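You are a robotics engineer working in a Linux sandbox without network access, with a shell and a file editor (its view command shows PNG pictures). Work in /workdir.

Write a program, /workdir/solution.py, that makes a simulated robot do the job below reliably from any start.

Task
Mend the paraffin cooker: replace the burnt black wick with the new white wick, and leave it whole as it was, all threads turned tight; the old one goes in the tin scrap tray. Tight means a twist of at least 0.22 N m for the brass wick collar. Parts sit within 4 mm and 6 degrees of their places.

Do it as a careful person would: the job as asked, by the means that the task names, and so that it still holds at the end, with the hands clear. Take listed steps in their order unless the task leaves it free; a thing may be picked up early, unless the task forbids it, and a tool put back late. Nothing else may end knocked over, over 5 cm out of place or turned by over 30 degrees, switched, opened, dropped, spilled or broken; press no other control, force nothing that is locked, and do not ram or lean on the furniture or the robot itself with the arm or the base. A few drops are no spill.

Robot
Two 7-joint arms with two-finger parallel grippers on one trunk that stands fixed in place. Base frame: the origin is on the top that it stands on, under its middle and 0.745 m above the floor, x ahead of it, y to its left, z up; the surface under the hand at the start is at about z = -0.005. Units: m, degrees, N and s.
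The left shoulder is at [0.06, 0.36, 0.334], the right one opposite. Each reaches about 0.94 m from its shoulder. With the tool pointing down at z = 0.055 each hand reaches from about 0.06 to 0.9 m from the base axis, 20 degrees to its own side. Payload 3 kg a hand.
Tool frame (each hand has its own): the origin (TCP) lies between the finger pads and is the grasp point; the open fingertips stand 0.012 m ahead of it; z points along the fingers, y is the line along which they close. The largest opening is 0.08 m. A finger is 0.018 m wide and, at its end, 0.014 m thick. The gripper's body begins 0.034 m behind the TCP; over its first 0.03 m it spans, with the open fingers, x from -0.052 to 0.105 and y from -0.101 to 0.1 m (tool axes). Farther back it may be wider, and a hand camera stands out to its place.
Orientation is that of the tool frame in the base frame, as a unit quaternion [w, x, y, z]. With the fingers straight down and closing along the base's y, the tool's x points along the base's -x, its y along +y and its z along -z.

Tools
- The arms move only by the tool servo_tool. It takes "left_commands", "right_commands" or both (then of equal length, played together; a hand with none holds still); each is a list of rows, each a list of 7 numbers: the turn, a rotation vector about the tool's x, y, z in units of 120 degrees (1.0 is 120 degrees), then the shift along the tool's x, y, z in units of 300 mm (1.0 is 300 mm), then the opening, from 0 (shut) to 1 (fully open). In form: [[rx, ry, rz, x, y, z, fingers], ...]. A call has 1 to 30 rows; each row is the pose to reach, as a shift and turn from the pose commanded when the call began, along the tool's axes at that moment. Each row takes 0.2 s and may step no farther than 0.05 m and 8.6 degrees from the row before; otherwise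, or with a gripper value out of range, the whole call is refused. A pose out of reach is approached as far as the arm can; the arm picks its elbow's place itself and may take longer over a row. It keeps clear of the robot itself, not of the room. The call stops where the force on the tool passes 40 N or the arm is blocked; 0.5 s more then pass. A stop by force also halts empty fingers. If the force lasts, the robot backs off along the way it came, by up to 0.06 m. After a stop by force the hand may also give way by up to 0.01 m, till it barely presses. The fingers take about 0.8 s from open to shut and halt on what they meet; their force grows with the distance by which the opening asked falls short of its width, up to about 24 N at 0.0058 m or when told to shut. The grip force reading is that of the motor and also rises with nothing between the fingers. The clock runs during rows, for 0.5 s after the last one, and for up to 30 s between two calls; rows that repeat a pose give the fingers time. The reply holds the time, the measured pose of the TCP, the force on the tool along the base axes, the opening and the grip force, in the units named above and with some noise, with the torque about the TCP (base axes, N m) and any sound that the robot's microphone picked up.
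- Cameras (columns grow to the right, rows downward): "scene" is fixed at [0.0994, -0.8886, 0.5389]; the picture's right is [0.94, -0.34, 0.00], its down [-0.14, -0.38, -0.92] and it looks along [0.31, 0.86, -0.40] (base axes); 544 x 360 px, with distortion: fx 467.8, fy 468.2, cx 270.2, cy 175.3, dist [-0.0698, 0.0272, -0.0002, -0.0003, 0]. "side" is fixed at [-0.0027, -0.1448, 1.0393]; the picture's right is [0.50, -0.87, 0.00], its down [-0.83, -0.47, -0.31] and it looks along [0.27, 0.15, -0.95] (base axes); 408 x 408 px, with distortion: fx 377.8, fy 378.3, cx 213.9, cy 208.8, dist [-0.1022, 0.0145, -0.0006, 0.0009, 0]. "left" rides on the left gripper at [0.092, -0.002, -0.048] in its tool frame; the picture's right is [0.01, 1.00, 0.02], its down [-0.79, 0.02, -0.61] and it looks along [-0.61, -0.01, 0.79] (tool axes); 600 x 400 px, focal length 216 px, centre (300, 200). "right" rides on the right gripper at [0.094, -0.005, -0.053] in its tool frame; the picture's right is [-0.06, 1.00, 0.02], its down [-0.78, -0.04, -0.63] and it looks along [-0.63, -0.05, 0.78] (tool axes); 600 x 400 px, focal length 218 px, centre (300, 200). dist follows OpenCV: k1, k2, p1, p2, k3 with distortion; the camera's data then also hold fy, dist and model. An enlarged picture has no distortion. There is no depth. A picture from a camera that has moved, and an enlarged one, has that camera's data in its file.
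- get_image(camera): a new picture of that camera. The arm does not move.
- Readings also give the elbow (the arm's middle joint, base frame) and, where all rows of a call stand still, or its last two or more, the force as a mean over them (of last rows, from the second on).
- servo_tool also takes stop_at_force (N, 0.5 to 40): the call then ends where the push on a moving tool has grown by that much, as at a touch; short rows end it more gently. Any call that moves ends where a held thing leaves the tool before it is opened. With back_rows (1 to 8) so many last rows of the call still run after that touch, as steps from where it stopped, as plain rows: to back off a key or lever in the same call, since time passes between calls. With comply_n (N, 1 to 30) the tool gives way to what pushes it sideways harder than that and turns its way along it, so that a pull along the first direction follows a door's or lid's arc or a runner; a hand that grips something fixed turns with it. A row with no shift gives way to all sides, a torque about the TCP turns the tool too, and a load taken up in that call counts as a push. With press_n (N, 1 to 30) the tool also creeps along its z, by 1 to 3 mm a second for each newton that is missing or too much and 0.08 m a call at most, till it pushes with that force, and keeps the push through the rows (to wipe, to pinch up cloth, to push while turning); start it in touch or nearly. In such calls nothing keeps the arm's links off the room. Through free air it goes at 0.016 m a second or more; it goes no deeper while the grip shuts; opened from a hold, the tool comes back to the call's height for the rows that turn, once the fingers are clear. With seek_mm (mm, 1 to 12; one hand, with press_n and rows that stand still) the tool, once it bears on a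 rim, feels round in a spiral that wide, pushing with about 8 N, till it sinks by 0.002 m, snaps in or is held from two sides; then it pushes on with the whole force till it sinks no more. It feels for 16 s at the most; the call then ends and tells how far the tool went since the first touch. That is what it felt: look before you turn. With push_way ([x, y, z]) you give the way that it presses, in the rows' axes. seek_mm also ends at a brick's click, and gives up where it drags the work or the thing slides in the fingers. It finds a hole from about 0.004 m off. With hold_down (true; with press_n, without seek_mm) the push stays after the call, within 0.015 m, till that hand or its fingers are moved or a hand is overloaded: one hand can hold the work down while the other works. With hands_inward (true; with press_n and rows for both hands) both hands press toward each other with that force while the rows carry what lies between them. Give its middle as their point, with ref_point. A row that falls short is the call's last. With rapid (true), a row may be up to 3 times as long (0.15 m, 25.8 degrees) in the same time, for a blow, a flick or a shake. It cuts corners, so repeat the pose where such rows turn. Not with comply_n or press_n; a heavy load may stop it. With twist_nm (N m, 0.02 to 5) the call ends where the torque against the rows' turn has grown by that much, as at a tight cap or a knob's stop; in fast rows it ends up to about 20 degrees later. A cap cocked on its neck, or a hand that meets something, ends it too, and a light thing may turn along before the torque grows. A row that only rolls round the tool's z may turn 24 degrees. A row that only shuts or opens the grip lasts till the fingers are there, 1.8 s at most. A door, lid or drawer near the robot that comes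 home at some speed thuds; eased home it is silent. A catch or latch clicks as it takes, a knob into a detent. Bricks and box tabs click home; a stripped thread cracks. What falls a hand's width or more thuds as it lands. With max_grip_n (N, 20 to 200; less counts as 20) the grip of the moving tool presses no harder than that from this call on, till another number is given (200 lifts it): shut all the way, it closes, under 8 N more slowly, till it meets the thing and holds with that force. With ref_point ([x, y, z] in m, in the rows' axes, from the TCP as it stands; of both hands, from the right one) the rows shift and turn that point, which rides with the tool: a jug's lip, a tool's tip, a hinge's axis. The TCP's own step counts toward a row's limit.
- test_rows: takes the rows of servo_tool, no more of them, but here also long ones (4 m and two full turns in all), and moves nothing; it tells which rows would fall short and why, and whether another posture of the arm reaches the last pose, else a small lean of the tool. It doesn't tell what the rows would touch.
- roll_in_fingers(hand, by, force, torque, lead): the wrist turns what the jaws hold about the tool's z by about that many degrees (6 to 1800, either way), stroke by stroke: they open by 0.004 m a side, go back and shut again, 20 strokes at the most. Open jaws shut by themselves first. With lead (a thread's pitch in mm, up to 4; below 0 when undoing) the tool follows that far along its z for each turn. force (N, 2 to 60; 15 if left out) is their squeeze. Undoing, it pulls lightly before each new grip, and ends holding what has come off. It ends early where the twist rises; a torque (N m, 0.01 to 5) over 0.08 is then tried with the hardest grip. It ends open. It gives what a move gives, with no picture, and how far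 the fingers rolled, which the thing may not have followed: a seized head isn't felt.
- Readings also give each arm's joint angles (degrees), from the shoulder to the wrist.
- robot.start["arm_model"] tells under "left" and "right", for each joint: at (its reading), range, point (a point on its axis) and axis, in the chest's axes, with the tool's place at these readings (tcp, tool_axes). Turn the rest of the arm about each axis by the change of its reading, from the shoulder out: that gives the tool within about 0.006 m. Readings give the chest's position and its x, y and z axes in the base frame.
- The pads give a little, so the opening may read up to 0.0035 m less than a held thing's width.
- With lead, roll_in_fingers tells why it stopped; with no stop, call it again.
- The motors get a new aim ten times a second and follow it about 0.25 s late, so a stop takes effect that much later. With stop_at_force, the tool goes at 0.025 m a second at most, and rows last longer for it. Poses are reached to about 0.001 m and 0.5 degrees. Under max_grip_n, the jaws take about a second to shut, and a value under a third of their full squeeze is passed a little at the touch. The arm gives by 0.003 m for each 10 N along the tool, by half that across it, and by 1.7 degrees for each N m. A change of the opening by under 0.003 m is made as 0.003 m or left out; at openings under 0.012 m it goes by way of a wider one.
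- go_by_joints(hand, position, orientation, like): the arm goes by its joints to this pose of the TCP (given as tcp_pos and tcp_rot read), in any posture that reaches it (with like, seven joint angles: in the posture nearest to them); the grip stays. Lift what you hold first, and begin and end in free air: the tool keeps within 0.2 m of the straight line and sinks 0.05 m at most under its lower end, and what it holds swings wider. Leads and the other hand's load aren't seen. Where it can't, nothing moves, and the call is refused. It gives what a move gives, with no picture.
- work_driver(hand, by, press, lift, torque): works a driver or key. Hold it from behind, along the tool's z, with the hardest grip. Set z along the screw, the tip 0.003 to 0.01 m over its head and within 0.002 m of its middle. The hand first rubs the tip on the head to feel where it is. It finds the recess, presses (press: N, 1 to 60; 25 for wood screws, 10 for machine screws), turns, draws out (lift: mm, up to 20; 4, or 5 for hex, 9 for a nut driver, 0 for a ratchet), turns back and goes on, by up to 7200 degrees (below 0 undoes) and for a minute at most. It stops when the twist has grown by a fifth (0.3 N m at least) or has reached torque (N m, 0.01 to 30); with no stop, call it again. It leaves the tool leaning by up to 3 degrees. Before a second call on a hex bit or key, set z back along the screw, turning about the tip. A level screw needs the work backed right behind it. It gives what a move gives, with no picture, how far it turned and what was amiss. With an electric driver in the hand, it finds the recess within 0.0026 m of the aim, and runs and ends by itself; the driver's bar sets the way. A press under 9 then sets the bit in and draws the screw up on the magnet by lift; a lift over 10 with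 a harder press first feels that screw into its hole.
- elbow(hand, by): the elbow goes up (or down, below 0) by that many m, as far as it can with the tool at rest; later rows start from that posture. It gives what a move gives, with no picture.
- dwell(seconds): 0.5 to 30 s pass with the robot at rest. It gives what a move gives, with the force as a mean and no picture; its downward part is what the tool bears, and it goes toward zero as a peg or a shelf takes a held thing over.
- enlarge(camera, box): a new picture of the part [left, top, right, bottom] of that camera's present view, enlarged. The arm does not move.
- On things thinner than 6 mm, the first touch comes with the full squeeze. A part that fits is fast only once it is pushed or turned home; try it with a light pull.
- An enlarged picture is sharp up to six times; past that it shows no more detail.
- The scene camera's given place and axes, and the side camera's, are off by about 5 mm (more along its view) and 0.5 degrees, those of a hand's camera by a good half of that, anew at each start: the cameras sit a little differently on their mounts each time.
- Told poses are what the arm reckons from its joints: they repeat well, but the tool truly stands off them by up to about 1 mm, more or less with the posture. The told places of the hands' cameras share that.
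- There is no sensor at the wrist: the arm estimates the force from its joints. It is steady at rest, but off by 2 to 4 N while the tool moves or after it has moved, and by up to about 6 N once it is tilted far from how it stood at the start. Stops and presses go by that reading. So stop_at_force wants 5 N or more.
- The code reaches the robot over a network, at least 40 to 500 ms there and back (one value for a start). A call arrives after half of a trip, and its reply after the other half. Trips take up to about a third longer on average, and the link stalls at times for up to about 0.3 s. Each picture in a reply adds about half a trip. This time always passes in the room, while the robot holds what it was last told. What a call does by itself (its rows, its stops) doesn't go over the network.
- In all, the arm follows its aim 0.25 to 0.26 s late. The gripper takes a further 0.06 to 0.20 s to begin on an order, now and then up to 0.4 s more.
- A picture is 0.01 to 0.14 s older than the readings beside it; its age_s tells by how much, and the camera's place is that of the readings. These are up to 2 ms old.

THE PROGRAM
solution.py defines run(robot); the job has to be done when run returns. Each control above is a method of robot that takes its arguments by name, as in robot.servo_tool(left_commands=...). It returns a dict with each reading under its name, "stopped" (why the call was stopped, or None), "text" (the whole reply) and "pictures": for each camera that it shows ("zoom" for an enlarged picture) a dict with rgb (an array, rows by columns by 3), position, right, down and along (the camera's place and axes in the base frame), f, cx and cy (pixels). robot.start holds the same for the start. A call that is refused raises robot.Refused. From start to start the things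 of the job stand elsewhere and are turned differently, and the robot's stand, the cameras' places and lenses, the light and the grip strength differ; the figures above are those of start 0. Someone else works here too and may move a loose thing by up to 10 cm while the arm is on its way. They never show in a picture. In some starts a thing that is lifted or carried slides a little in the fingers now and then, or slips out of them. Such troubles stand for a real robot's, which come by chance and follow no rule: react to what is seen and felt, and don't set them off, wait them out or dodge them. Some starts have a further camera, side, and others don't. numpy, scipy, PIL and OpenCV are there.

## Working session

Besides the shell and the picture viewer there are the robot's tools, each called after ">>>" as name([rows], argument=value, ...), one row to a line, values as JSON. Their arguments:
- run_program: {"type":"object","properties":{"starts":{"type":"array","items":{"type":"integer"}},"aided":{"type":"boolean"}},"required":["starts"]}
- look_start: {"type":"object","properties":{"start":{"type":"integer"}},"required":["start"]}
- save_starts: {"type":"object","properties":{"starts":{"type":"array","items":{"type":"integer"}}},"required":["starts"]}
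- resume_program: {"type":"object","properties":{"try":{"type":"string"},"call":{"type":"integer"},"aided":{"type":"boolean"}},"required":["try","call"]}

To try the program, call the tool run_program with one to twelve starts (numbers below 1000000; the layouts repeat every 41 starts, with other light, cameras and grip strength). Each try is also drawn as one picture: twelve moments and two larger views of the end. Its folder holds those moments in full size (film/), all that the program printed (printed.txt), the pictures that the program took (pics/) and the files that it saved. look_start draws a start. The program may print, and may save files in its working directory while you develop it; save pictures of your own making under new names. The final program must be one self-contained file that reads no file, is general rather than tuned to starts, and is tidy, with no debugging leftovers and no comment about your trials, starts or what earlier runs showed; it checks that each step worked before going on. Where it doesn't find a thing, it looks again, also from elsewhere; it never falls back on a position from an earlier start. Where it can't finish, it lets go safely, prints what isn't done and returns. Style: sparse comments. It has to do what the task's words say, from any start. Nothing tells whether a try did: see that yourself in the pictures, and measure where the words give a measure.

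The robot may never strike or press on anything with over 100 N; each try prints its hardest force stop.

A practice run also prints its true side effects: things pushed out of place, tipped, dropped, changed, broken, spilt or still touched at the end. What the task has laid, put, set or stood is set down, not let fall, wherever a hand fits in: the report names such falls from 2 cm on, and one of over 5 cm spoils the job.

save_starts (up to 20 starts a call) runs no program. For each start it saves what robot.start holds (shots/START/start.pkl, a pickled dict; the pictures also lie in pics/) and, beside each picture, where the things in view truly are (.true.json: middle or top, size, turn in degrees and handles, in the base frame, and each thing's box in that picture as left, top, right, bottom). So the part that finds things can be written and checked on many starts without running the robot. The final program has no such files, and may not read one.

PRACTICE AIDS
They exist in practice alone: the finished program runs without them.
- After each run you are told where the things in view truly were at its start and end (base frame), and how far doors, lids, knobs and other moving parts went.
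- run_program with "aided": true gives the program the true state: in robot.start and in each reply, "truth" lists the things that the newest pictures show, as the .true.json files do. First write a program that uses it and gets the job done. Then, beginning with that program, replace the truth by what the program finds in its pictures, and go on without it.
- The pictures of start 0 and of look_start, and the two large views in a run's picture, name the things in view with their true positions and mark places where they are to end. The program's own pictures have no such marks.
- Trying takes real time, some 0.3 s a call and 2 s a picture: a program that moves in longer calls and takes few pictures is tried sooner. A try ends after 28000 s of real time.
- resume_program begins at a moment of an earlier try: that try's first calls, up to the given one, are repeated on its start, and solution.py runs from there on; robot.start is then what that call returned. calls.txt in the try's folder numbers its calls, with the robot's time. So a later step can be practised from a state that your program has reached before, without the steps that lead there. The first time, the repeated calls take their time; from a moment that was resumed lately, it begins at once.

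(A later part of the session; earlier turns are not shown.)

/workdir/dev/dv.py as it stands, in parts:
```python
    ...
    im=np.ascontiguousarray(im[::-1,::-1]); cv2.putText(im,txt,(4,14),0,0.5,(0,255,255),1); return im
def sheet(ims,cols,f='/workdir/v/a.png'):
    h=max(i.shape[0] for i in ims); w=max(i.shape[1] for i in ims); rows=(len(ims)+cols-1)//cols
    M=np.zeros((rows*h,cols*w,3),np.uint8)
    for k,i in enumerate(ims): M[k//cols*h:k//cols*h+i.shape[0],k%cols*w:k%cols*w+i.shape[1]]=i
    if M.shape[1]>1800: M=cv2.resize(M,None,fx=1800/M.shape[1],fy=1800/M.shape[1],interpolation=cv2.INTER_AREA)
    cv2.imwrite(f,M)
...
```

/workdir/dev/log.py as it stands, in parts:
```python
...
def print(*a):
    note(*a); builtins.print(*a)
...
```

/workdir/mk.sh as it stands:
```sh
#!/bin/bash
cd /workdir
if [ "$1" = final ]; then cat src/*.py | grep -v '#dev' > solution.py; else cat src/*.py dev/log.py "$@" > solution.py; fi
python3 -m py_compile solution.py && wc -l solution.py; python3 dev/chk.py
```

>>> run_program(starts=[311,312,313,314,315,316,317,318,319,320,321,344])

```text
start 311: the program ran to its end; ended at 1457 s after 721 calls; force stops 0; side effects: none; picture: runs/047_start311/film.png
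truly, at the start (base frame, m): green paraffin cooker tank middle [0.208, -0.176, 0.035], turned -68.0 degrees; new white wick middle [0.192, 0.125, 0.006], turned -112.0 degrees; flanged outer sleeve middle [0.208, -0.176, 0.097], turned -68.0 degrees; orange burner casing middle [0.208, -0.176, 0.098], turned -68.0 degrees; flame spreader middle [0.208, -0.176, 0.139], turned -68.0 degrees; black pot stand middle [0.208, -0.176, 0.105], turned -68.0 degrees; brass wick collar middle [0.208, -0.176, 0.052], turned -68.0 degrees; tin scrap tray top [0.287, 0.231, -0.006], turned -99.0 degrees; paraffin cooker leaflet middle [0.524, -0.079, 0.127], turned -99.0 degrees
truly, at the end (base frame, m): green paraffin cooker tank middle [0.206, -0.175, 0.035], turned -77.0 degrees; new white wick middle [0.206, -0.174, 0.062], turned 156.0 degrees; flanged outer sleeve middle [0.206, -0.174, 0.097], turned -77.0 degrees; orange burner casing middle [0.205, -0.174, 0.098], turned -77.0 degrees; flame spreader middle [0.206, -0.174, 0.139], turned -76.0 degrees; black pot stand middle [0.206, -0.175, 0.105], turned -77.0 degrees; brass wick collar middle [0.206, -0.175, 0.052], turned 120.0 degrees; burnt black wick middle [0.288, 0.231, 0.009], turned -122.0 degrees; tin scrap tray top [0.287, 0.231, -0.006], turned -99.0 degrees

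start 312: the program ran to its end; ended at 1599 s after 797 calls; force stops 0; side effects: none; picture: runs/047_start312/film.png
truly, at the start (base frame, m): green paraffin cooker tank middle [0.253, -0.113, 0.04], turned -120.0 degrees; new white wick middle [0.282, 0.192, 0.009], turned -68.0 degrees; flanged outer sleeve middle [0.253, -0.113, 0.105], turned -120.0 degrees; orange burner casing middle [0.253, -0.113, 0.106], turned -120.0 degrees; flame spreader middle [0.253, -0.113, 0.149], turned -120.0 degrees; black pot stand middle [0.253, -0.113, 0.114], turned -120.0 degrees; brass wick collar middle [0.253, -0.113, 0.058], turned -120.0 degrees; paraffin cooker leaflet middle [0.555, -0.001, 0.124], turned -92.0 degrees
truly, at the end (base frame, m): green paraffin cooker tank middle [0.251, -0.112, 0.04], turned -130.0 degrees; new white wick middle [0.251, -0.112, 0.069], turned -171.0 degrees; narrow inner sleeve middle [0.251, -0.112, 0.111], turned -112.0 degrees; flanged outer sleeve middle [0.252, -0.112, 0.105], turned -130.0 degrees; orange burner casing middle [0.251, -0.112, 0.106], turned -130.0 degrees; flame spreader middle [0.251, -0.113, 0.149], turned -131.0 degrees; black pot stand middle [0.251, -0.112, 0.114], turned -130.0 degrees; brass wick collar middle [0.251, -0.112, 0.058], turned -45.0 degrees; burnt black wick middle [0.158, 0.158, 0.012], turned -133.0 degrees; tin scrap tray top [0.156, 0.158, -0.004], turned -26.0 degrees

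start 313: the program ran to its end; ended at 1575 s after 838 calls; force stops 0; side effects: none; picture: runs/047_start313/film.png
truly, at the start (base frame, m): green paraffin cooker tank middle [0.202, -0.154, 0.042], turned -98.0 degrees; new white wick middle [0.18, 0.042, 0.012], turned -67.0 degrees; flanged outer sleeve middle [0.202, -0.154, 0.104], turned -98.0 degrees; orange burner casing middle [0.202, -0.154, 0.105], turned -98.0 degrees; flame spreader middle [0.202, -0.154, 0.147], turned -98.0 degrees; black pot stand middle [0.202, -0.154, 0.113], turned -98.0 degrees; brass wick collar middle [0.202, -0.154, 0.059], turned -98.0 degrees; tin scrap tray top [0.235, 0.163, 0.001], turned 11.0 degrees; paraffin cooker leaflet middle [0.567, -0.027, 0.122], turned -73.0 degrees
truly, at the end (base frame, m): green paraffin cooker tank middle [0.197, -0.149, 0.042], turned -103.0 degrees; new white wick middle [0.197, -0.149, 0.069], turned -5.0 degrees; narrow inner sleeve middle [0.197, -0.149, 0.11], turned -100.0 degrees; flanged outer sleeve middle [0.197, -0.149, 0.104], turned -103.0 degrees; orange burner casing middle [0.197, -0.149, 0.105], turned -102.0 degrees; flame spreader middle [0.197, -0.148, 0.147], turned -102.0 degrees; black pot stand middle [0.197, -0.149, 0.113], turned -102.0 degrees; brass wick collar middle [0.197, -0.149, 0.059], turned 18.0 degrees; burnt black wick middle [0.237, 0.163, 0.016], turned -155.0 degrees; tin scrap tray top [0.235, 0.163, 0.001], turned 11.0 degrees

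start 314: the program ran to its end; ended at 1420 s after 621 calls; force stops 0; side effects: none; picture: runs/047_start314/film.png
truly, at the start (base frame, m): green paraffin cooker tank middle [0.295, -0.097, 0.04], turned -98.0 degrees; new white wick middle [0.286, 0.055, 0.011], turned 23.0 degrees; flanged outer sleeve middle [0.295, -0.097, 0.101], turned -98.0 degrees; orange burner casing middle [0.295, -0.097, 0.102], turned -98.0 degrees; flame spreader middle [0.295, -0.097, 0.142], turned -98.0 degrees; black pot stand middle [0.295, -0.097, 0.109], turned -98.0 degrees; brass wick collar middle [0.295, -0.097, 0.057], turned -98.0 degrees; tin scrap tray top [0.33, 0.2, 0.0], turned 72.0 degrees; paraffin cooker leaflet middle [0.598, 0.035, 0.127], turned -70.0 degrees; tin scrap tray middle [0.33, 0.2, 0.008], turned 72.0 degrees
truly, at the end (base frame, m): green paraffin cooker tank middle [0.291, -0.1, 0.04], turned -102.0 degrees; new white wick middle [0.291, -0.1, 0.067], turned 10.0 degrees; flanged outer sleeve middle [0.29, -0.1, 0.101], turned -102.0 degrees; orange burner casing middle [0.291, -0.099, 0.102], turned -102.0 degrees; flame spreader middle [0.291, -0.099, 0.142], turned -100.0 degrees; black pot stand middle [0.29, -0.099, 0.109], turned -102.0 degrees; brass wick collar middle [0.291, -0.1, 0.057], turned -125.0 degrees; burnt black wick middle [0.332, 0.201, 0.015], turned -107.0 degrees; tin scrap tray top [0.33, 0.2, 0.0], turned 72.0 degrees

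start 315: the program ran to its end; ended at 2387 s after 1062 calls; force stops 0; side effects: none; picture: runs/047_start315/film.png
truly, at the start (base frame, m): green paraffin cooker tank middle [0.268, -0.196, 0.043], turned -131.0 degrees; new white wick middle [0.366, 0.102, 0.014], turned -21.0 degrees; flanged outer sleeve middle [0.268, -0.196, 0.104], turned -131.0 degrees; orange burner casing middle [0.268, -0.196, 0.105], turned -131.0 degrees; flame spreader middle [0.268, -0.196, 0.146], turned -131.0 degrees; black pot stand middle [0.268, -0.196, 0.112], turned -131.0 degrees; brass wick collar middle [0.268, -0.196, 0.059], turned -131.0 degrees; tin scrap tray top [0.25, 0.2, 0.002], turned -116.0 degrees; paraffin cooker leaflet middle [0.602, -0.144, 0.137], turned -97.0 degrees
truly, at the end (base frame, m): green paraffin cooker tank middle [0.269, -0.195, 0.043], turned -140.0 degrees; flanged outer sleeve middle [0.268, -0.194, 0.104], turned -139.0 degrees; orange burner casing middle [0.268, -0.194, 0.105], turned -140.0 degrees; flame spreader middle [0.268, -0.194, 0.146], turned -138.0 degrees; black pot stand middle [0.502, 0.603, 0.053], turned 68.0 degrees; brass wick collar middle [0.269, -0.195, 0.059], turned -149.0 degrees; burnt black wick middle [0.249, 0.202, 0.017], turned -153.0 degrees; tin scrap tray top [0.25, 0.2, 0.002], turned -116.0 degrees
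Stopped: something that the job needs is nowhere to be seen.
Not done: fit the pot stand.

start 316: the program ran to its end; ended at 1326 s after 728 calls; force stops 0; side effects: none; picture: runs/047_start316/film.png
truly, at the start (base frame, m): green paraffin cooker tank middle [0.346, -0.136, 0.043], turned -100.0 degrees; new white wick middle [0.182, -0.019, 0.013], turned -86.0 degrees; flanged outer sleeve middle [0.346, -0.136, 0.106], turned -100.0 degrees; orange burner casing middle [0.346, -0.136, 0.107], turned -100.0 degrees; flame spreader middle [0.346, -0.136, 0.149], turned -100.0 degrees; black pot stand middle [0.346, -0.136, 0.115], turned -100.0 degrees; brass wick collar middle [0.346, -0.136, 0.06], turned -100.0 degrees; tin scrap tray top [0.163, 0.189, 0.001], turned 36.0 degrees; paraffin cooker leaflet middle [0.583, -0.169, 0.135], turned -95.0 degrees
truly, at the end (base frame, m): green paraffin cooker tank middle [0.34, -0.134, 0.043], turned -104.0 degrees; new white wick middle [0.34, -0.134, 0.071], turned -84.0 degrees; flanged outer sleeve middle [0.34, -0.134, 0.106], turned -104.0 degrees; orange burner casing middle [0.341, -0.133, 0.107], turned -105.0 degrees; flame spreader middle [0.34, -0.133, 0.149], turned -104.0 degrees; black pot stand middle [0.34, -0.134, 0.115], turned -104.0 degrees; brass wick collar middle [0.34, -0.134, 0.06], turned 33.0 degrees; burnt black wick middle [0.17, 0.182, 0.017], turned -116.0 degrees; tin scrap tray top [0.163, 0.189, 0.001], turned 36.0 degrees

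start 317: the program ran to its end; ended at 1558 s after 743 calls; force stops 0; side effects: none; picture: runs/047_start317/film.png
truly, at the start (base frame, m): green paraffin cooker tank middle [0.235, -0.14, 0.04], turned -87.0 degrees; new white wick middle [0.216, 0.049, 0.008], turned 158.0 degrees; flanged outer sleeve middle [0.235, -0.14, 0.108], turned -87.0 degrees; orange burner casing middle [0.235, -0.14, 0.109], turned -87.0 degrees; flame spreader middle [0.235, -0.14, 0.155], turned -87.0 degrees; black pot stand middle [0.235, -0.14, 0.118], turned -87.0 degrees; brass wick collar middle [0.235, -0.14, 0.059], turned -87.0 degrees; tin scrap tray top [0.272, 0.171, -0.005], turned -175.0 degrees; paraffin cooker leaflet middle [0.544, -0.057, 0.12], turned -80.0 degrees
truly, at the end (base frame, m): green paraffin cooker tank middle [0.227, -0.136, 0.04], turned -93.0 degrees; new white wick middle [0.227, -0.137, 0.07], turned 155.0 degrees; narrow inner sleeve middle [0.226, -0.137, 0.114], turned -93.0 degrees; flanged outer sleeve middle [0.227, -0.136, 0.108], turned -94.0 degrees; orange burner casing middle [0.226, -0.137, 0.109], turned -93.0 degrees; flame spreader middle [0.226, -0.137, 0.155], turned -93.0 degrees; black pot stand middle [0.227, -0.136, 0.118], turned 177.0 degrees; brass wick collar middle [0.227, -0.136, 0.059], turned -124.0 degrees; burnt black wick middle [0.274, 0.171, 0.012], turned -10.0 degrees; tin scrap tray top [0.272, 0.171, -0.005], turned -175.0 degrees

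start 318: the program ran to its end; ended at 1501 s after 684 calls; force stops 0; side effects: none; picture: runs/047_start318/film.png
truly, at the start (base frame, m): green paraffin cooker tank middle [0.331, -0.178, 0.046], turned -97.0 degrees; new white wick middle [0.235, 0.03, 0.015], turned -63.0 degrees; flanged outer sleeve middle [0.331, -0.178, 0.11], turned -97.0 degrees; orange burner casing middle [0.331, -0.178, 0.111], turned -97.0 degrees; flame spreader middle [0.331, -0.178, 0.154], turned -97.0 degrees; black pot stand middle [0.331, -0.178, 0.119], turned -97.0 degrees; brass wick collar middle [0.331, -0.178, 0.063], turned -97.0 degrees; tin scrap tray top [0.366, 0.185, 0.003], turned -27.0 degrees; paraffin cooker leaflet middle [0.66, 0.002, 0.142], turned -80.0 degrees; tin scrap tray middle [0.366, 0.185, 0.011], turned -27.0 degrees
truly, at the end (base frame, m): green paraffin cooker tank middle [0.322, -0.173, 0.046], turned -105.0 degrees; new white wick middle [0.322, -0.173, 0.074], turned -78.0 degrees; narrow inner sleeve middle [0.322, -0.173, 0.115], turned -105.0 degrees; flanged outer sleeve middle [0.322, -0.173, 0.11], turned -104.0 degrees; orange burner casing middle [0.322, -0.173, 0.111], turned -105.0 degrees; flame spreader middle [0.322, -0.174, 0.154], turned -105.0 degrees; black pot stand middle [0.322, -0.173, 0.119], turned -105.0 degrees; brass wick collar middle [0.322, -0.173, 0.063], turned -69.0 degrees; burnt black wick middle [0.368, 0.187, 0.019], turned -57.0 degrees; tin scrap tray top [0.366, 0.185, 0.003], turned -27.0 degrees

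start 319: the program ran to its end; ended at 1525 s after 865 calls; force stops 0; side effects: none; picture: runs/047_start319/film.png
truly, at the start (base frame, m): green paraffin cooker tank middle [0.255, -0.135, 0.04], turned -90.0 degrees; new white wick middle [0.218, 0.196, 0.008], turned 148.0 degrees; flanged outer sleeve middle [0.255, -0.135, 0.107], turned -90.0 degrees; orange burner casing middle [0.255, -0.135, 0.108], turned -90.0 degrees; flame spreader middle [0.255, -0.135, 0.153], turned -90.0 degrees; black pot stand middle [0.255, -0.135, 0.116], turned -90.0 degrees; brass wick collar middle [0.255, -0.135, 0.058], turned -90.0 degrees; tin scrap tray top [0.381, 0.103, -0.004], turned 149.0 degrees; paraffin cooker leaflet middle [0.559, -0.216, 0.115], turned -96.0 degrees; tin scrap tray middle [0.381, 0.103, 0.004], turned 149.0 degrees
truly, at the end (base frame, m): green paraffin cooker tank middle [0.255, -0.133, 0.04], turned -100.0 degrees; new white wick middle [0.255, -0.133, 0.07], turned 109.0 degrees; narrow inner sleeve middle [0.255, -0.134, 0.113], turned -100.0 degrees; flanged outer sleeve middle [0.255, -0.133, 0.107], turned -100.0 degrees; orange burner casing middle [0.255, -0.133, 0.108], turned -100.0 degrees; flame spreader middle [0.254, -0.133, 0.153], turned -101.0 degrees; black pot stand middle [0.254, -0.134, 0.116], turned -100.0 degrees; brass wick collar middle [0.255, -0.133, 0.058], turned -138.0 degrees; burnt black wick middle [0.381, 0.103, 0.012], turned -62.0 degrees; tin scrap tray top [0.381, 0.103, -0.004], turned 149.0 degrees

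start 320: the program ran to its end; ended at 1481 s after 764 calls; force stops 0; side effects: none; picture: runs/047_start320/film.png
truly, at the start (base frame, m): green paraffin cooker tank middle [0.301, -0.154, 0.041], turned -61.0 degrees; new white wick middle [0.23, 0.071, 0.011], turned -78.0 degrees; flanged outer sleeve middle [0.301, -0.154, 0.104], turned -61.0 degrees; orange burner casing middle [0.301, -0.154, 0.105], turned -61.0 degrees; flame spreader middle [0.301, -0.154, 0.146], turned -61.0 degrees; black pot stand middle [0.301, -0.154, 0.112], turned -61.0 degrees; brass wick collar middle [0.301, -0.154, 0.058], turned -61.0 degrees; tin scrap tray top [0.332, 0.249, -0.001], turned -111.0 degrees; paraffin cooker leaflet middle [0.612, -0.131, 0.132], turned -99.0 degrees
truly, at the end (base frame, m): green paraffin cooker tank middle [0.297, -0.149, 0.041], turned -69.0 degrees; new white wick middle [0.297, -0.149, 0.069], turned -86.0 degrees; narrow inner sleeve middle [0.296, -0.149, 0.109], turned -32.0 degrees; flanged outer sleeve middle [0.297, -0.149, 0.104], turned -73.0 degrees; orange burner casing middle [0.297, -0.149, 0.104], turned -69.0 degrees; flame spreader middle [0.297, -0.15, 0.146], turned -70.0 degrees; black pot stand middle [0.298, -0.149, 0.112], turned -70.0 degrees; brass wick collar middle [0.297, -0.149, 0.058], turned 26.0 degrees; burnt black wick middle [0.332, 0.248, 0.015], turned -14.0 degrees; tin scrap tray top [0.332, 0.249, -0.001], turned -111.0 degrees

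start 321: the program ran to its end; ended at 1831 s after 646 calls; force stops 0; side effects: none; picture: runs/047_start321/film.png
truly, at the start (base frame, m): green paraffin cooker tank middle [0.306, -0.19, 0.041], turned -129.0 degrees; new white wick middle [0.163, 0.022, 0.009], turned -170.0 degrees; flanged outer sleeve middle [0.306, -0.19, 0.109], turned -129.0 degrees; orange burner casing middle [0.306, -0.19, 0.111], turned -129.0 degrees; flame spreader middle [0.306, -0.19, 0.156], turned -129.0 degrees; black pot stand middle [0.306, -0.19, 0.119], turned -129.0 degrees; brass wick collar middle [0.306, -0.19, 0.06], turned -129.0 degrees; tin scrap tray top [0.359, 0.205, -0.004], turned -66.0 degrees; paraffin cooker leaflet middle [0.662, -0.023, 0.134], turned -87.0 degrees
truly, at the end (base frame, m): green paraffin cooker tank middle [0.307, -0.19, 0.041], turned -129.0 degrees; new white wick middle [0.306, -0.19, 0.071], turned -179.0 degrees; narrow inner sleeve middle [0.369, -0.475, 0.027], turned -166.0 degrees; flanged outer sleeve middle [0.493, -0.25, 0.031], turned -144.0 degrees; orange burner casing middle [0.444, -0.001, 0.029], turned -105.0 degrees; flame spreader middle [0.32, -0.625, 0.006], turned 150.0 degrees; black pot stand middle [0.607, -0.482, 0.064], turned 180.0 degrees; brass wick collar middle [0.512, 0.381, 0.022], turned -38.0 degrees; burnt black wick middle [0.359, 0.207, 0.013], turned -80.0 degrees; tin scrap tray top [0.358, 0.208, -0.004], turned -66.0 degrees
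Stopped: no hand can move the collar.
Not done: fit the collar; tighten the collar; fit the inner sleeve; fit the outer sleeve; fit the casing; fit the flame spreader; fit the pot stand.

start 344: the program ran to its end; ended at 1542 s after 707 calls; force stops 0; side effects: none; picture: runs/047_start344/film.png
truly, at the start (base frame, m): green paraffin cooker tank middle [0.217, -0.144, 0.041], turned -123.0 degrees; new white wick middle [0.114, 0.162, 0.01], turned -103.0 degrees; flanged outer sleeve middle [0.217, -0.144, 0.107], turned -123.0 degrees; orange burner casing middle [0.217, -0.144, 0.108], turned -123.0 degrees; flame spreader middle [0.217, -0.144, 0.152], turned -123.0 degrees; black pot stand middle [0.217, -0.144, 0.116], turned -123.0 degrees; brass wick collar middle [0.217, -0.144, 0.059], turned -123.0 degrees; tin scrap tray top [0.239, 0.222, -0.003], turned -115.0 degrees; paraffin cooker leaflet middle [0.498, -0.011, 0.137], turned -97.0 degrees
truly, at the end (base frame, m): green paraffin cooker tank middle [0.211, -0.142, 0.041], turned -134.0 degrees; new white wick middle [0.212, -0.141, 0.07], turned -58.0 degrees; flanged outer sleeve middle [0.211, -0.142, 0.107], turned -134.0 degrees; orange burner casing middle [0.211, -0.142, 0.108], turned -134.0 degrees; flame spreader middle [0.211, -0.142, 0.152], turned -134.0 degrees; black pot stand middle [0.211, -0.142, 0.116], turned -134.0 degrees; brass wick collar middle [0.211, -0.142, 0.059], turned -93.0 degrees; burnt black wick middle [0.25, 0.219, 0.013], turned -145.0 degrees; tin scrap tray top [0.239, 0.222, -0.003], turned -115.0 degrees
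```

View /workdir/runs/047_start315/film.png

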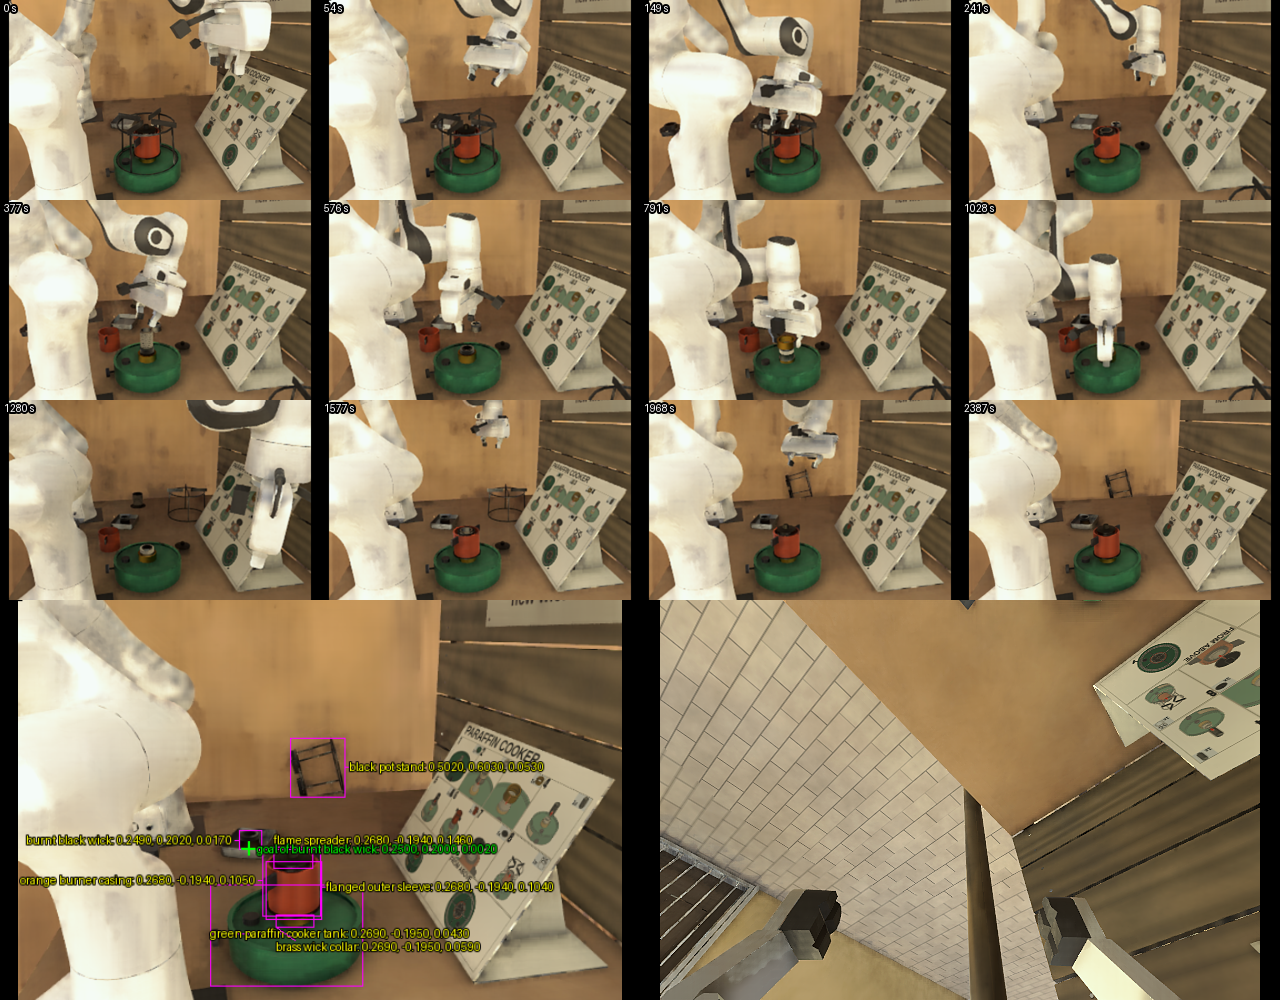

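View /workdir/runs/047_start321/film.png

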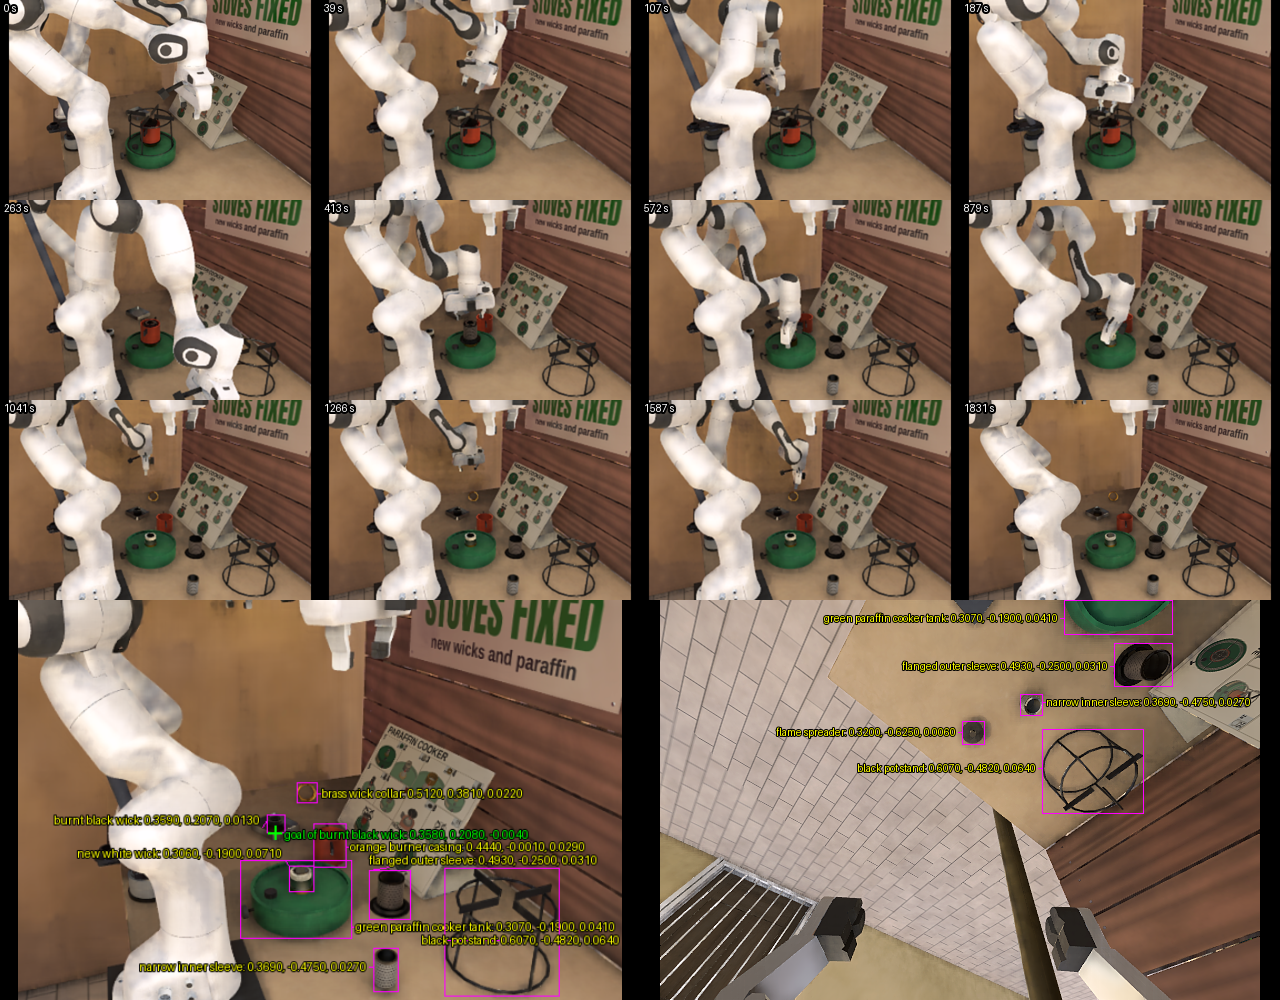

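```bash
cd /workdir && for s in 315 321; do ls runs/047_start$s/pics | wc -l; ls runs/047_start$s/pics | tail -4; done; cat src/b_models.py | sed -n 215,365p
```

```text
372
996_zoom.json
996_zoom.png
998_left.json
998_left.png
288
702_zoom.json
702_zoom.png
703_zoom.json
703_zoom.png
                    block(33, 75, -8, 8, -100, -58), block(75, 113, -16, 16, -80, -37),
                    block(-36, 36, -92, -54, -152, -115)], pace=3.2)
PADS = Shape(boxes=fingers(WIDE), pace=1, lines=[np.array(line) * [1, s, 1] for s in (-1, 1) for line in (
    [(9, 49.15, -5.7), (9, 49.15, 9.5)], [(9, 54.2, -5.7), (9, 54.2, 9.5)], [(9, 40, 9.5), (9, 54.2, 9.5)],
    [(9, 40, -5.7), (9, 49.15, -5.7)], [(-9, 40, -5.15), (-9, 49.15, -5.15)])])
COOKER = Shape([(0, 99.4, 0, 48.2), (92, 99.4, 48.2, 57.1), (33.7, 37.8, 74.8, 141.4), (0, 27.8, 74.8, 147.5),
                (78, 83, 164, 168.5)], marks=[(99.4, 0)])
FACE = rot("x", 60)
LEAFLET = Shape(
    boxes=[block(-210, 210, 0, 305, -30, 0, FACE), block(-210, 210, 100, 195, 0, 160)],
    lines=[apply(FACE, [(-210, y, 0), (210, y, 0)]) for y in (0, 96, 186, 274, 305)]
    + [apply(FACE, [(x, y, 0), (x, 274, 0)]) for x, y in ((-210, 0), (-101, 96), (0, 0), (101, 96), (210, 0))],
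    pace=9)
TRAY = Shape(
    boxes=[block(-58, 58, -48, 48, 0, 3), block(-58, -55, -48, 48, 0, 24), block(55, 58, -48, 48, 0, 24),
           block(-58, 58, -48, -45, 0, 24), block(-58, 58, 45, 48, 0, 24)],
    lines=[line for s in (-1, 1) for line in (
        [(-48, 47 * s, 24), (48, 47 * s, 24)], [(57 * s, -38, 24), (57 * s, 38, 24)],
        [(-48, 48 * s, 4), (48, 48 * s, 4)], [(58 * s, -38, 4), (58 * s, 38, 4)])])
TANK = Shape([(0, 99.4, 0, 48.2), (92, 99.4, 48.2, 57.1), (0, 23.6, 48.2, 57.1), (12.2, 15.4, 57.1, 89.5)],
             marks=[(99.4, 0)])
CAP = (45.5, -45.5, 60.2)
FITTINGS = Shape([(0, 12.2, 48.2, CAP[2], *CAP[:2])], rods=[((79, -79, 34), (85.5, -85.5, 34), 13)])
STAND = Shape(boxes=fins(4, 17.5, 93.4, 3.4, 120.3, 134.7), pace=4,
              rods=hoop(81.4, 118.1, 2.4) + hoop(89, 3.6, 2.7)
              + [(89 * way(a) + 3.6 * UP, 80.7 * way(a) + 118.1 * UP, 2.4) for a in range(0, 360, 90)])
STAND_HULL = Shape([(0, 93, 0, 134.7)])
SPREADER = Shape([(0, 13.5, 0, 7.6), (0, 27.8, 7.6, 10.4), (0, 7.5, 10.4, 23.8)], pace=1.8)
CASING = Shape([(33.7, 37.8, 0, 66.6)], fins(2, 37.6, 63.5, 6, 44, 63.4))
OUTER = Shape([(22.6, 40.8, 0, 3), (22.6, 33.1, 3, 9.6), (22.6, 26.3, 9.6, 70.4)],
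              marks=[(26.3, 13), (26.3, 66.5)])
INNER = Shape([(0, 11.3, 0, 9), (0, 18.4, 9, 12), (14.5, 18.4, 12, 64.2)],
              marks=[(18.4, 14.5), (18.4, 60.4)], pace=2)
COLLAR = Shape([(24.3, 27.6, 0, 9), (22.1, 27.6, 9, 19.9)])
WICK = Shape([(16, 23.4, 0, 2.4), (16, 20.7, 2.4, 19.7), (16.2, 21, 19.7, 30.2)], marks=[(20.7, 19.7), (16.2, 19.7)],
             pace=2)
MOUNTS = Shape(
    [(0, 53, -20, 70)] + [(0, r, -20, z, 60, y) for y in (-360, 360) for r, z in ((80, 70), (74, 270))],
    [block(-110, 54, -28, 28, 70, 108)] + [block(-110, x, y - 97, y + 97, -20, z)
                                           for y in (-360, 360) for x, z in ((157, 2), (70, 60))],
    [((-15, 0, 110), (-150, 0, 800), 38)], pace=20)
SURER = {TRAY: 0.65, CASING: 0.6, COLLAR: 0.53, WICK: 0.5, OUTER: 0.5, SPREADER: 0.48}  # in a search, for plain shapes


class Part(Body):
    """A part of the cooker. In mm: its foot's height when seated, the lift that frees it and how much
    of that is a snug fit; hold is the width gripped, how far out and how low the fingertips go; spare
    is the width and the points (radius, height, turn) at which it is gripped when it lies awkwardly."""

    def __init__(self, name, shape, seat, lift, snug, hold, spare, folds=0):
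        super().__init__(shape, shift(z=-1), folds=folds)
        self.name, self.seat, self.lift, self.snug, self.hold, self.spare = name, seat, lift, snug, hold, spare
        self.seated, self.away, self.awkward, self.yaw, self.tips = True, False, False, 0.0, hold[2]
        self.places, self.points = [], np.vstack([shape.skin, shape.edges[::2, :3]])
        tilts = np.arange(-1, 182)
        rising = np.diff(-place(turns("x", tilts), shape.skin - shape.skin.mean(0))[..., 2].min(1)) > 0
        self.rests = tilts[1:-1][~rising[:-1] & rising[1:]]  # the tilts at which it lies still
        self.brinks = tilts[1:-1][rising[:-1] & ~rising[1:]]  # and at which it topples

    def metres(self, mm):
        return mm * self.scale / 1000

    @property
    def thick(self):
        return self.metres((self.spare if self.awkward else self.hold)[0])

    @property
    def opening(self):
        return round(self.thick + (0.011 if self.shape in (COLLAR, WICK) and not self.awkward else 0.016), 3)

    @property
    def depth(self):
        """How far the fingers reach down it, and so how far it can slide in them."""
        return self.metres(45 if self.awkward else self.shape.skin[:, 2].max() - self.tips)

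    def rise(self, from_seat=False):
        """The lift that takes the open fingers clear of it, and it clear of its seat."""
        return self.depth + self.metres(self.lift * from_seat) + 0.022

    @property
    def solid(self):
        return Body(STAND_HULL, self.pose, self.scale) if self.shape is STAND else self

    def safe_tilts(self):
        """Tilts from which it settles upright or on its side when let go."""
        low, high = self.brinks + [10, -10]
        side = [a for a in self.rests[1] + span(20, 10) if a in self.rests or low < a < high]
        return [a for a in span(70, 10) if abs(a) < self.brinks[0] - 12] + side + [-a for a in side]

    def rested(self, level):
        """The same part on a bare top, at the nearest tilt at which it can lie there."""
        axis = unit(np.cross(UP, self.pose[:3, 2]))
        angles = min(self.rests - tilt(self.pose), key=abs) + span(6 * (self.shape is STAND), 1)
        poses = self.laid(np.array([turn(a * axis) for a in angles]) @ shift(*-self.pose[:3, 3]) @ self.pose)
        return min(map(self.at, shift(*self.middle[:2], level) @ poses), key=lambda part: part.skin[:, 2].mean())

    def fallen(self, level, others):
        """The same part where it would first meet something on the way straight down."""
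        part = self
        while part.skin[:, 2].min() > level and part.nearest(others) > -0.002:
            part = part.at(shift(z=-0.002) @ part.pose)
        return part

    def nearest(self, others):
        """Its distance from the other bodies, below zero if it sticks in one."""
        points = self.world(self.points)
        return min(other.gap(points, 0.01).min() for other in others)

    def grips(self):
        """Tool poses in the part's axes, and what speaks against each."""
        if self.awkward:
            backs = (0, 0.005, *{COLLAR: [0.013], WICK: [0.013], SPREADER: [0.008]}.get(self.shape, []))
            spots = [rot("z", yaw) @ shift(self.metres(r), 0, self.metres(z)) @ rot("z", angle + flip)
                     for yaw in range(0, 360, 90 if self.shape is STAND else 15)
                     for r, z, angle in self.spare[1:] for flip in {0, 180 * bool(r)}]
            leans = [(facing(0, pitch) @ shift(z=-back), 30 * back + max(-pitch, 0) / 200)
                     for pitch in range(-180, 180, 5) for back in backs]
            found = [(spot @ lean, cost) for spot in spots for lean, cost in leans]
        else:
            out, pitches = self.hold[1], [0] if self.shape is COLLAR else np.arange(-14, 50, 7)
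            found = [(rot("z", yaw) @ shift(-self.metres(x), 0, self.metres(self.tips) + way(pitch) @ [0.012, 0.009, 0])
                      @ facing(0, pitch), (pitch / 75) ** 2 + max(-pitch, 0) / 25 + 0.4 * (x != out))
                     for yaw in range(0, 360, 360 // (self.folds or 24)) for pitch in pitches for x in {out, -out}]
        points = self.metres(self.points)
        pads, kept = Body(Shape(boxes=fingers(self.opening), pace=50)), []
        for grip, cost in found:
            _, askew, upward = (self.pose @ grip)[2, :3]
            if (upward < -0.2 and abs(askew) < (0.8 if self.folds else 0.52)
                    and Body(HAND, grip).gap(points).min() > 0.003 and pads.at(grip).gap(points).min() > 0):
                kept.append((grip, cost + abs(askew)))
        return np.reshape([grip for grip, _ in kept], (-1, 4, 4)), np.array([cost for _, cost in kept])

    def way_out(self, tool):
        """The direction in which open fingers leave it."""
        across, along = tool[..., :3, 1], tool[..., :3, 2]
        return -along if self.shape is CASING and self.awkward else unit(UP - across[..., 2:] * across)


def cooker_parts():
    """From the top down, and then the new wick."""
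    return [Part("pot stand", STAND, 48.2, 113, 9, (3.4, 30, 117),
                 (3.4, (62, 131, 0), (83, 80, -30), (83, 80, 0), (83, 80, 30)), folds=4),
            Part("flame spreader", SPREADER, 137.1, 8, 8, (15, 0, 12), (55.6, (0, 9, 0))),
            Part("casing", CASING, 74.8, 70, 7, (6, -53, 43), (4.6, (35.7, 7, 90), (35.7, 60, 90)), folds=2),
            Part("outer sleeve", OUTER, 71.9, 73, 16, (52.6, 0, 44), (52.6, (0, 25, 0), (0, 42, 0), (0, 60, 0))),
            Part("inner sleeve", INNER, 80.6, 9, 9, (36.8, 0, 36), (36.8, (0, 20, 0), (0, 37, 0), (0, 54, 0))),
            Part("collar", COLLAR, 51.8, 38, 36, (55.2, 0, 2.5), (55.2, (0, 10, 0))),
            Part("burnt wick", WICK, 57.1, 33, 33, (41.4, 0, 12), (41.4, (0, 16, 0))),
            Part("new wick", WICK, 57.1, 33, 33, (41.4, 0, 10), (41.4, (0, 16, 0)))]
```

```bash
cd /workdir/dev && cat > pics.py <<'EOF'
# usage: pics.py RUN from to [step] : sheet of the program's own pictures
import sys,glob,cv2,numpy as np,re
run,a,b=sys.argv[1],int(sys.argv[2]),int(sys.argv[3]); step=int(sys.argv[4]) if len(sys.argv)>4 else 1
fs=sorted(glob.glob('/workdir/runs/%s/pics/*.png'%run),key=lambda f:int(f.split('/')[-1].split('_')[0]))
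ims=[]
for k,f in list(enumerate(fs))[a:b or None:step]:
    im=cv2.resize((255*(cv2.imread(f)/255.)**0.7).astype('u1')[::-1,::-1],(270,180),interpolation=cv2.INTER_AREA); cv2.putText(im,'%d %s'%(k,f.split('/')[-1][:-4]),(3,12),0,0.4,(0,255,255),1); ims.append(im)
while len(ims)%6: ims.append(0*ims[0])
cv2.imwrite('/workdir/v/a.png',np.vstack([np.hstack(ims[i:i+6]) for i in range(0,len(ims),6)])); print(len(fs))
EOF
python3 pics.py 047_start321 62 110; grep -n -E "enlarge|get_image" ../runs/047_start321/calls.txt | awk 'NR>=58 && NR<=110 {printf "%d:%s ", NR, $2}'
```

```text
144
58:742.9 59:768.9 60:776.4 61:781.5 62:798.0 63:824.3 64:831.8 65:837.3 66:843.2 67:866.7 68:871.9 69:879.7 70:885.5 71:900.6 72:928.1 73:935.3 74:941.0 75:951.5 76:957.5 77:969.0 78:992.3 79:1014.5 80:1026.1 81:1040.9 82:1046.4 83:1056.8 84:1066.4 85:1072.3 86:1078.2 87:1112.5 88:1118.4 89:1123.5 90:1147.7 91:1153.5 92:1158.9 93:1192.0 94:1197.8 95:1203.7 96:1230.0 97:1235.9 98:1241.3 99:1268.2 100:1276.1 101:1287.7 102:1297.9 103:1305.8 104:1314.0 105:1346.0 106:1351.7 107:1357.6 108:1381.7 109:1387.6 110:1396.0 
```

View /workdir/v/a.png

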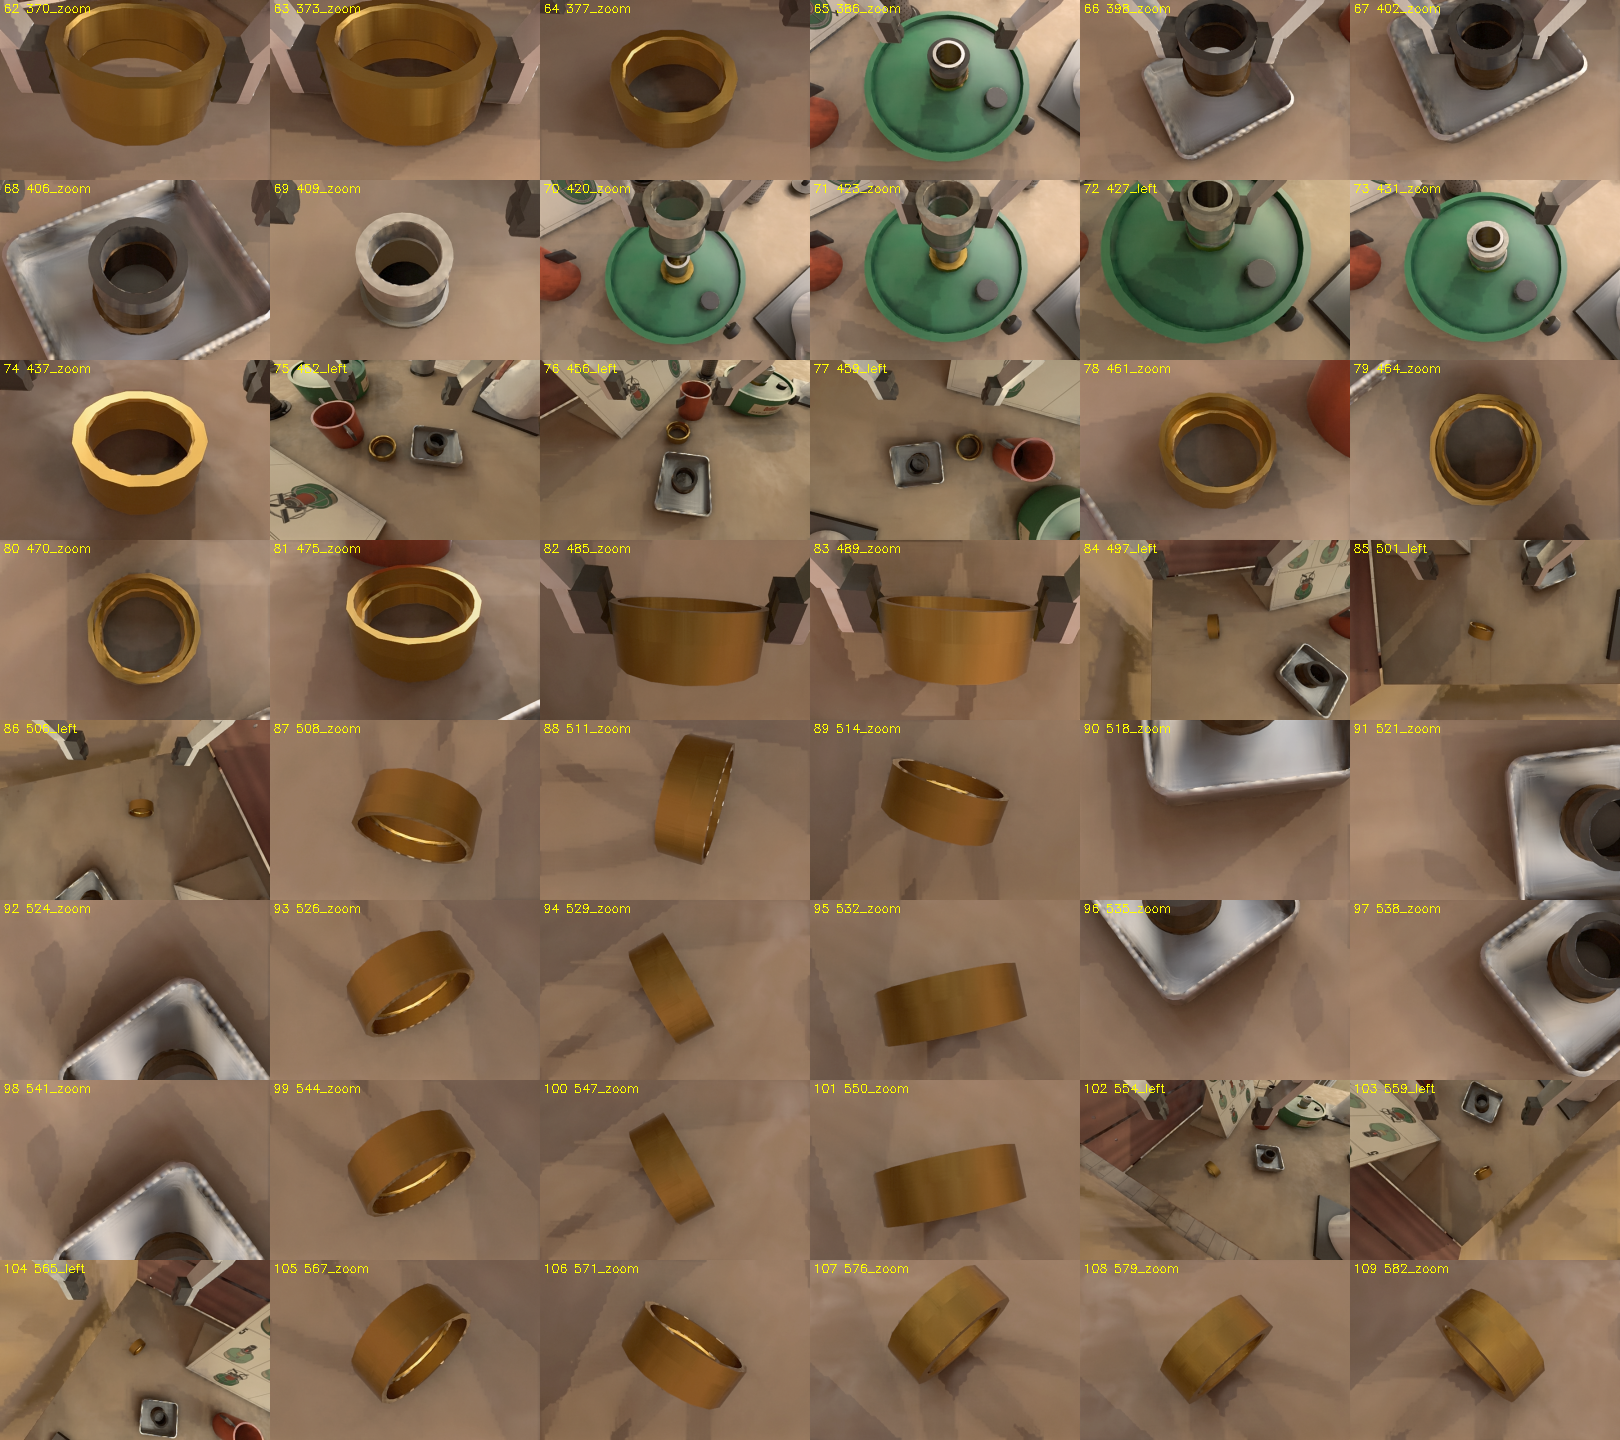

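```bash
cd /workdir && export OMP_NUM_THREADS=1 && ./mk.sh && sed -n 125,223p src/c_vision.py; cat runs/047_start321/pics/508_zoom.json | head -c 700
```

```text
2068 solution.py
    for body in bodies:
        edges, normals = view.outline(body, [b for b in (*bodies, *others) if b is not body])
        points = body.world(edges[:, :3])
        width = max(view.pixels(reach, points.mean(0)), 1.2) if len(points) else 1.2
        pairs.append((edges[:, :3], normals, *view.edges_near(view.project(points), normals, width), width))
    return pairs


def solve(views, build, x, spread, pairs, rounds=3):
    """Robust least squares on paired edges; spread is the prior width of each parameter about 0."""
    def misses(x):
        bodies = build(x)
        return np.concatenate([((view.project(body.world(p[0])) - p[2]) * p[1]).sum(1)
                               for view, row in zip(views, pairs) for body, p in zip(bodies, row)])

    trust = np.concatenate([p[3] for row in pairs for p in row])
    width = np.concatenate([np.full(len(p[3]), p[4] / 2) for row in pairs for p in row])
    for _ in range(rounds):
        r = misses(x)
        J = np.stack([(misses(x + d * 1e-3) - r) * 1e3 for d in np.diag(spread)], 1)
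        w = trust / (1 + (r / width) ** 2) / (4 * width) ** 2
        x = x - spread * np.linalg.solve(J.T @ (w[:, None] * J) + np.eye(len(x)), J.T @ (w * r) + x / spread)
    build(x)
    return x


def refine(views, build, spread, others=(), reaches=(0.0015, 0.001, 0.0006, 0.0005), x=None):
    """Adjust the parameters of build(x), a list of bodies, till their edges lie on the pictures'."""
    spread = np.array(spread, float)
    x = np.zeros(len(spread)) if x is None else x
    for reach in reaches:
        bodies = build(x)
        x = solve(views, build, x, spread, [pair_edges(v, bodies, others, reach) for v in views])
    return x


def match(views, body, others=(), tolerance=0.0004):
    """The share of the body's visible outline that the pictures bear out; edges that overlap count once."""
    total, count, tolerance = 0.0, 5, 0.002 if body.shape is TRAY else tolerance
    for view in views:
        edges, normals = view.outline(body, others)
        points = body.world(edges[:, :3])
        if len(points):
            uv, scale = view.project(points), view.pixels(1, points.mean(0))
            _, cells, crowds = np.unique(uv // (0.0022 * scale) @ [1, 1e4], return_inverse=True, return_counts=True)
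            total += (view.agreement(uv, normals, tolerance * scale) / crowds[cells]).sum()
            count += len(crowds)
    return total / count


def match_moves(views, body, moves, tolerance, others=(), most=160):
    """match() for many small rigid moves of the body at once."""
    total, count = np.zeros(len(moves)), 5
    for view in views:
        edges, _ = view.outline(body, others)
        if not len(edges):
            continue
        edges = edges[np.linspace(0, len(edges) - 1, min(most, len(edges))).astype(int)]
        ends = np.stack([body.world(edges[:, :3]), body.world(edges[:, :3] + edges[:, 3:])])
        blur = view.pixels(tolerance, ends[0].mean(0))
        for i in range(0, len(moves), 2000):
            moved = place(moves[i:i + 2000], ends[:, None])
            total[i:i + 2000] += view.agreement(*view.normals(*moved), blur).sum(1)
        count += len(edges)
    return total / count


def best_move(views, body, moves, tolerance, others=()):
    return body.at(moves[match_moves(views, body, moves, tolerance, others).argmax()] @ body.pose)


def slide(views, body, reaches, others=(), axes=np.eye(3), finest=0.0012):
    """The body shifted along the axes, within reaches, to where it matches best."""
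    reaches = np.array(reaches, float)
    while reaches.max() > finest:
        step = np.clip(reaches.max() / 8, 0.0007, 0.005)
        body = best_move(views, body, shifts(grid(*[span(r, step) for r in reaches]) @ axes), 0.6 * step, others)
        reaches = np.minimum(reaches, 1.5 * step)
    return body


def swivel(views, body, reach, others=(), step=1.5):
    """The body turned about its own axis to where it matches best."""
    sectors = span(max(reach - 15, 0), 30)
    moves = body.pose @ turns("z", span(min(reach, 15), step)) @ inv(body.pose)
    tries = [best_move(views, body.at(body.pose @ rot("z", a)), moves, 0.001, others) for a in sectors]
    return max(tries, key=lambda b: match(views, b, others, 0.001))


def fit(views, body, spread, others=(), frame=None, **options):
    """The body with its pose refined; spread bounds the shifts and turns along the frame's axes."""
    frame = shift(*body.middle) if frame is None else frame

    def build(x):
        return [body.at(frame @ shift(*x[:3]) @ turn(x[3:]) @ inv(frame) @ body.pose)]

    return build(refine(views, build, np.maximum(spread, 1e-7), others, **options))[0]


{"position": [0.5013, 0.3543, 0.1687], "right": [-0.9987, -0.0309, -0.0417], "down": [-0.0388, 0.978, 0.2051], "along": [0.0345, 0.2064, -0.9779], "f": 667.9, "cx": 310.0, "cy": 194.3, "age_s": 0.034}
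```

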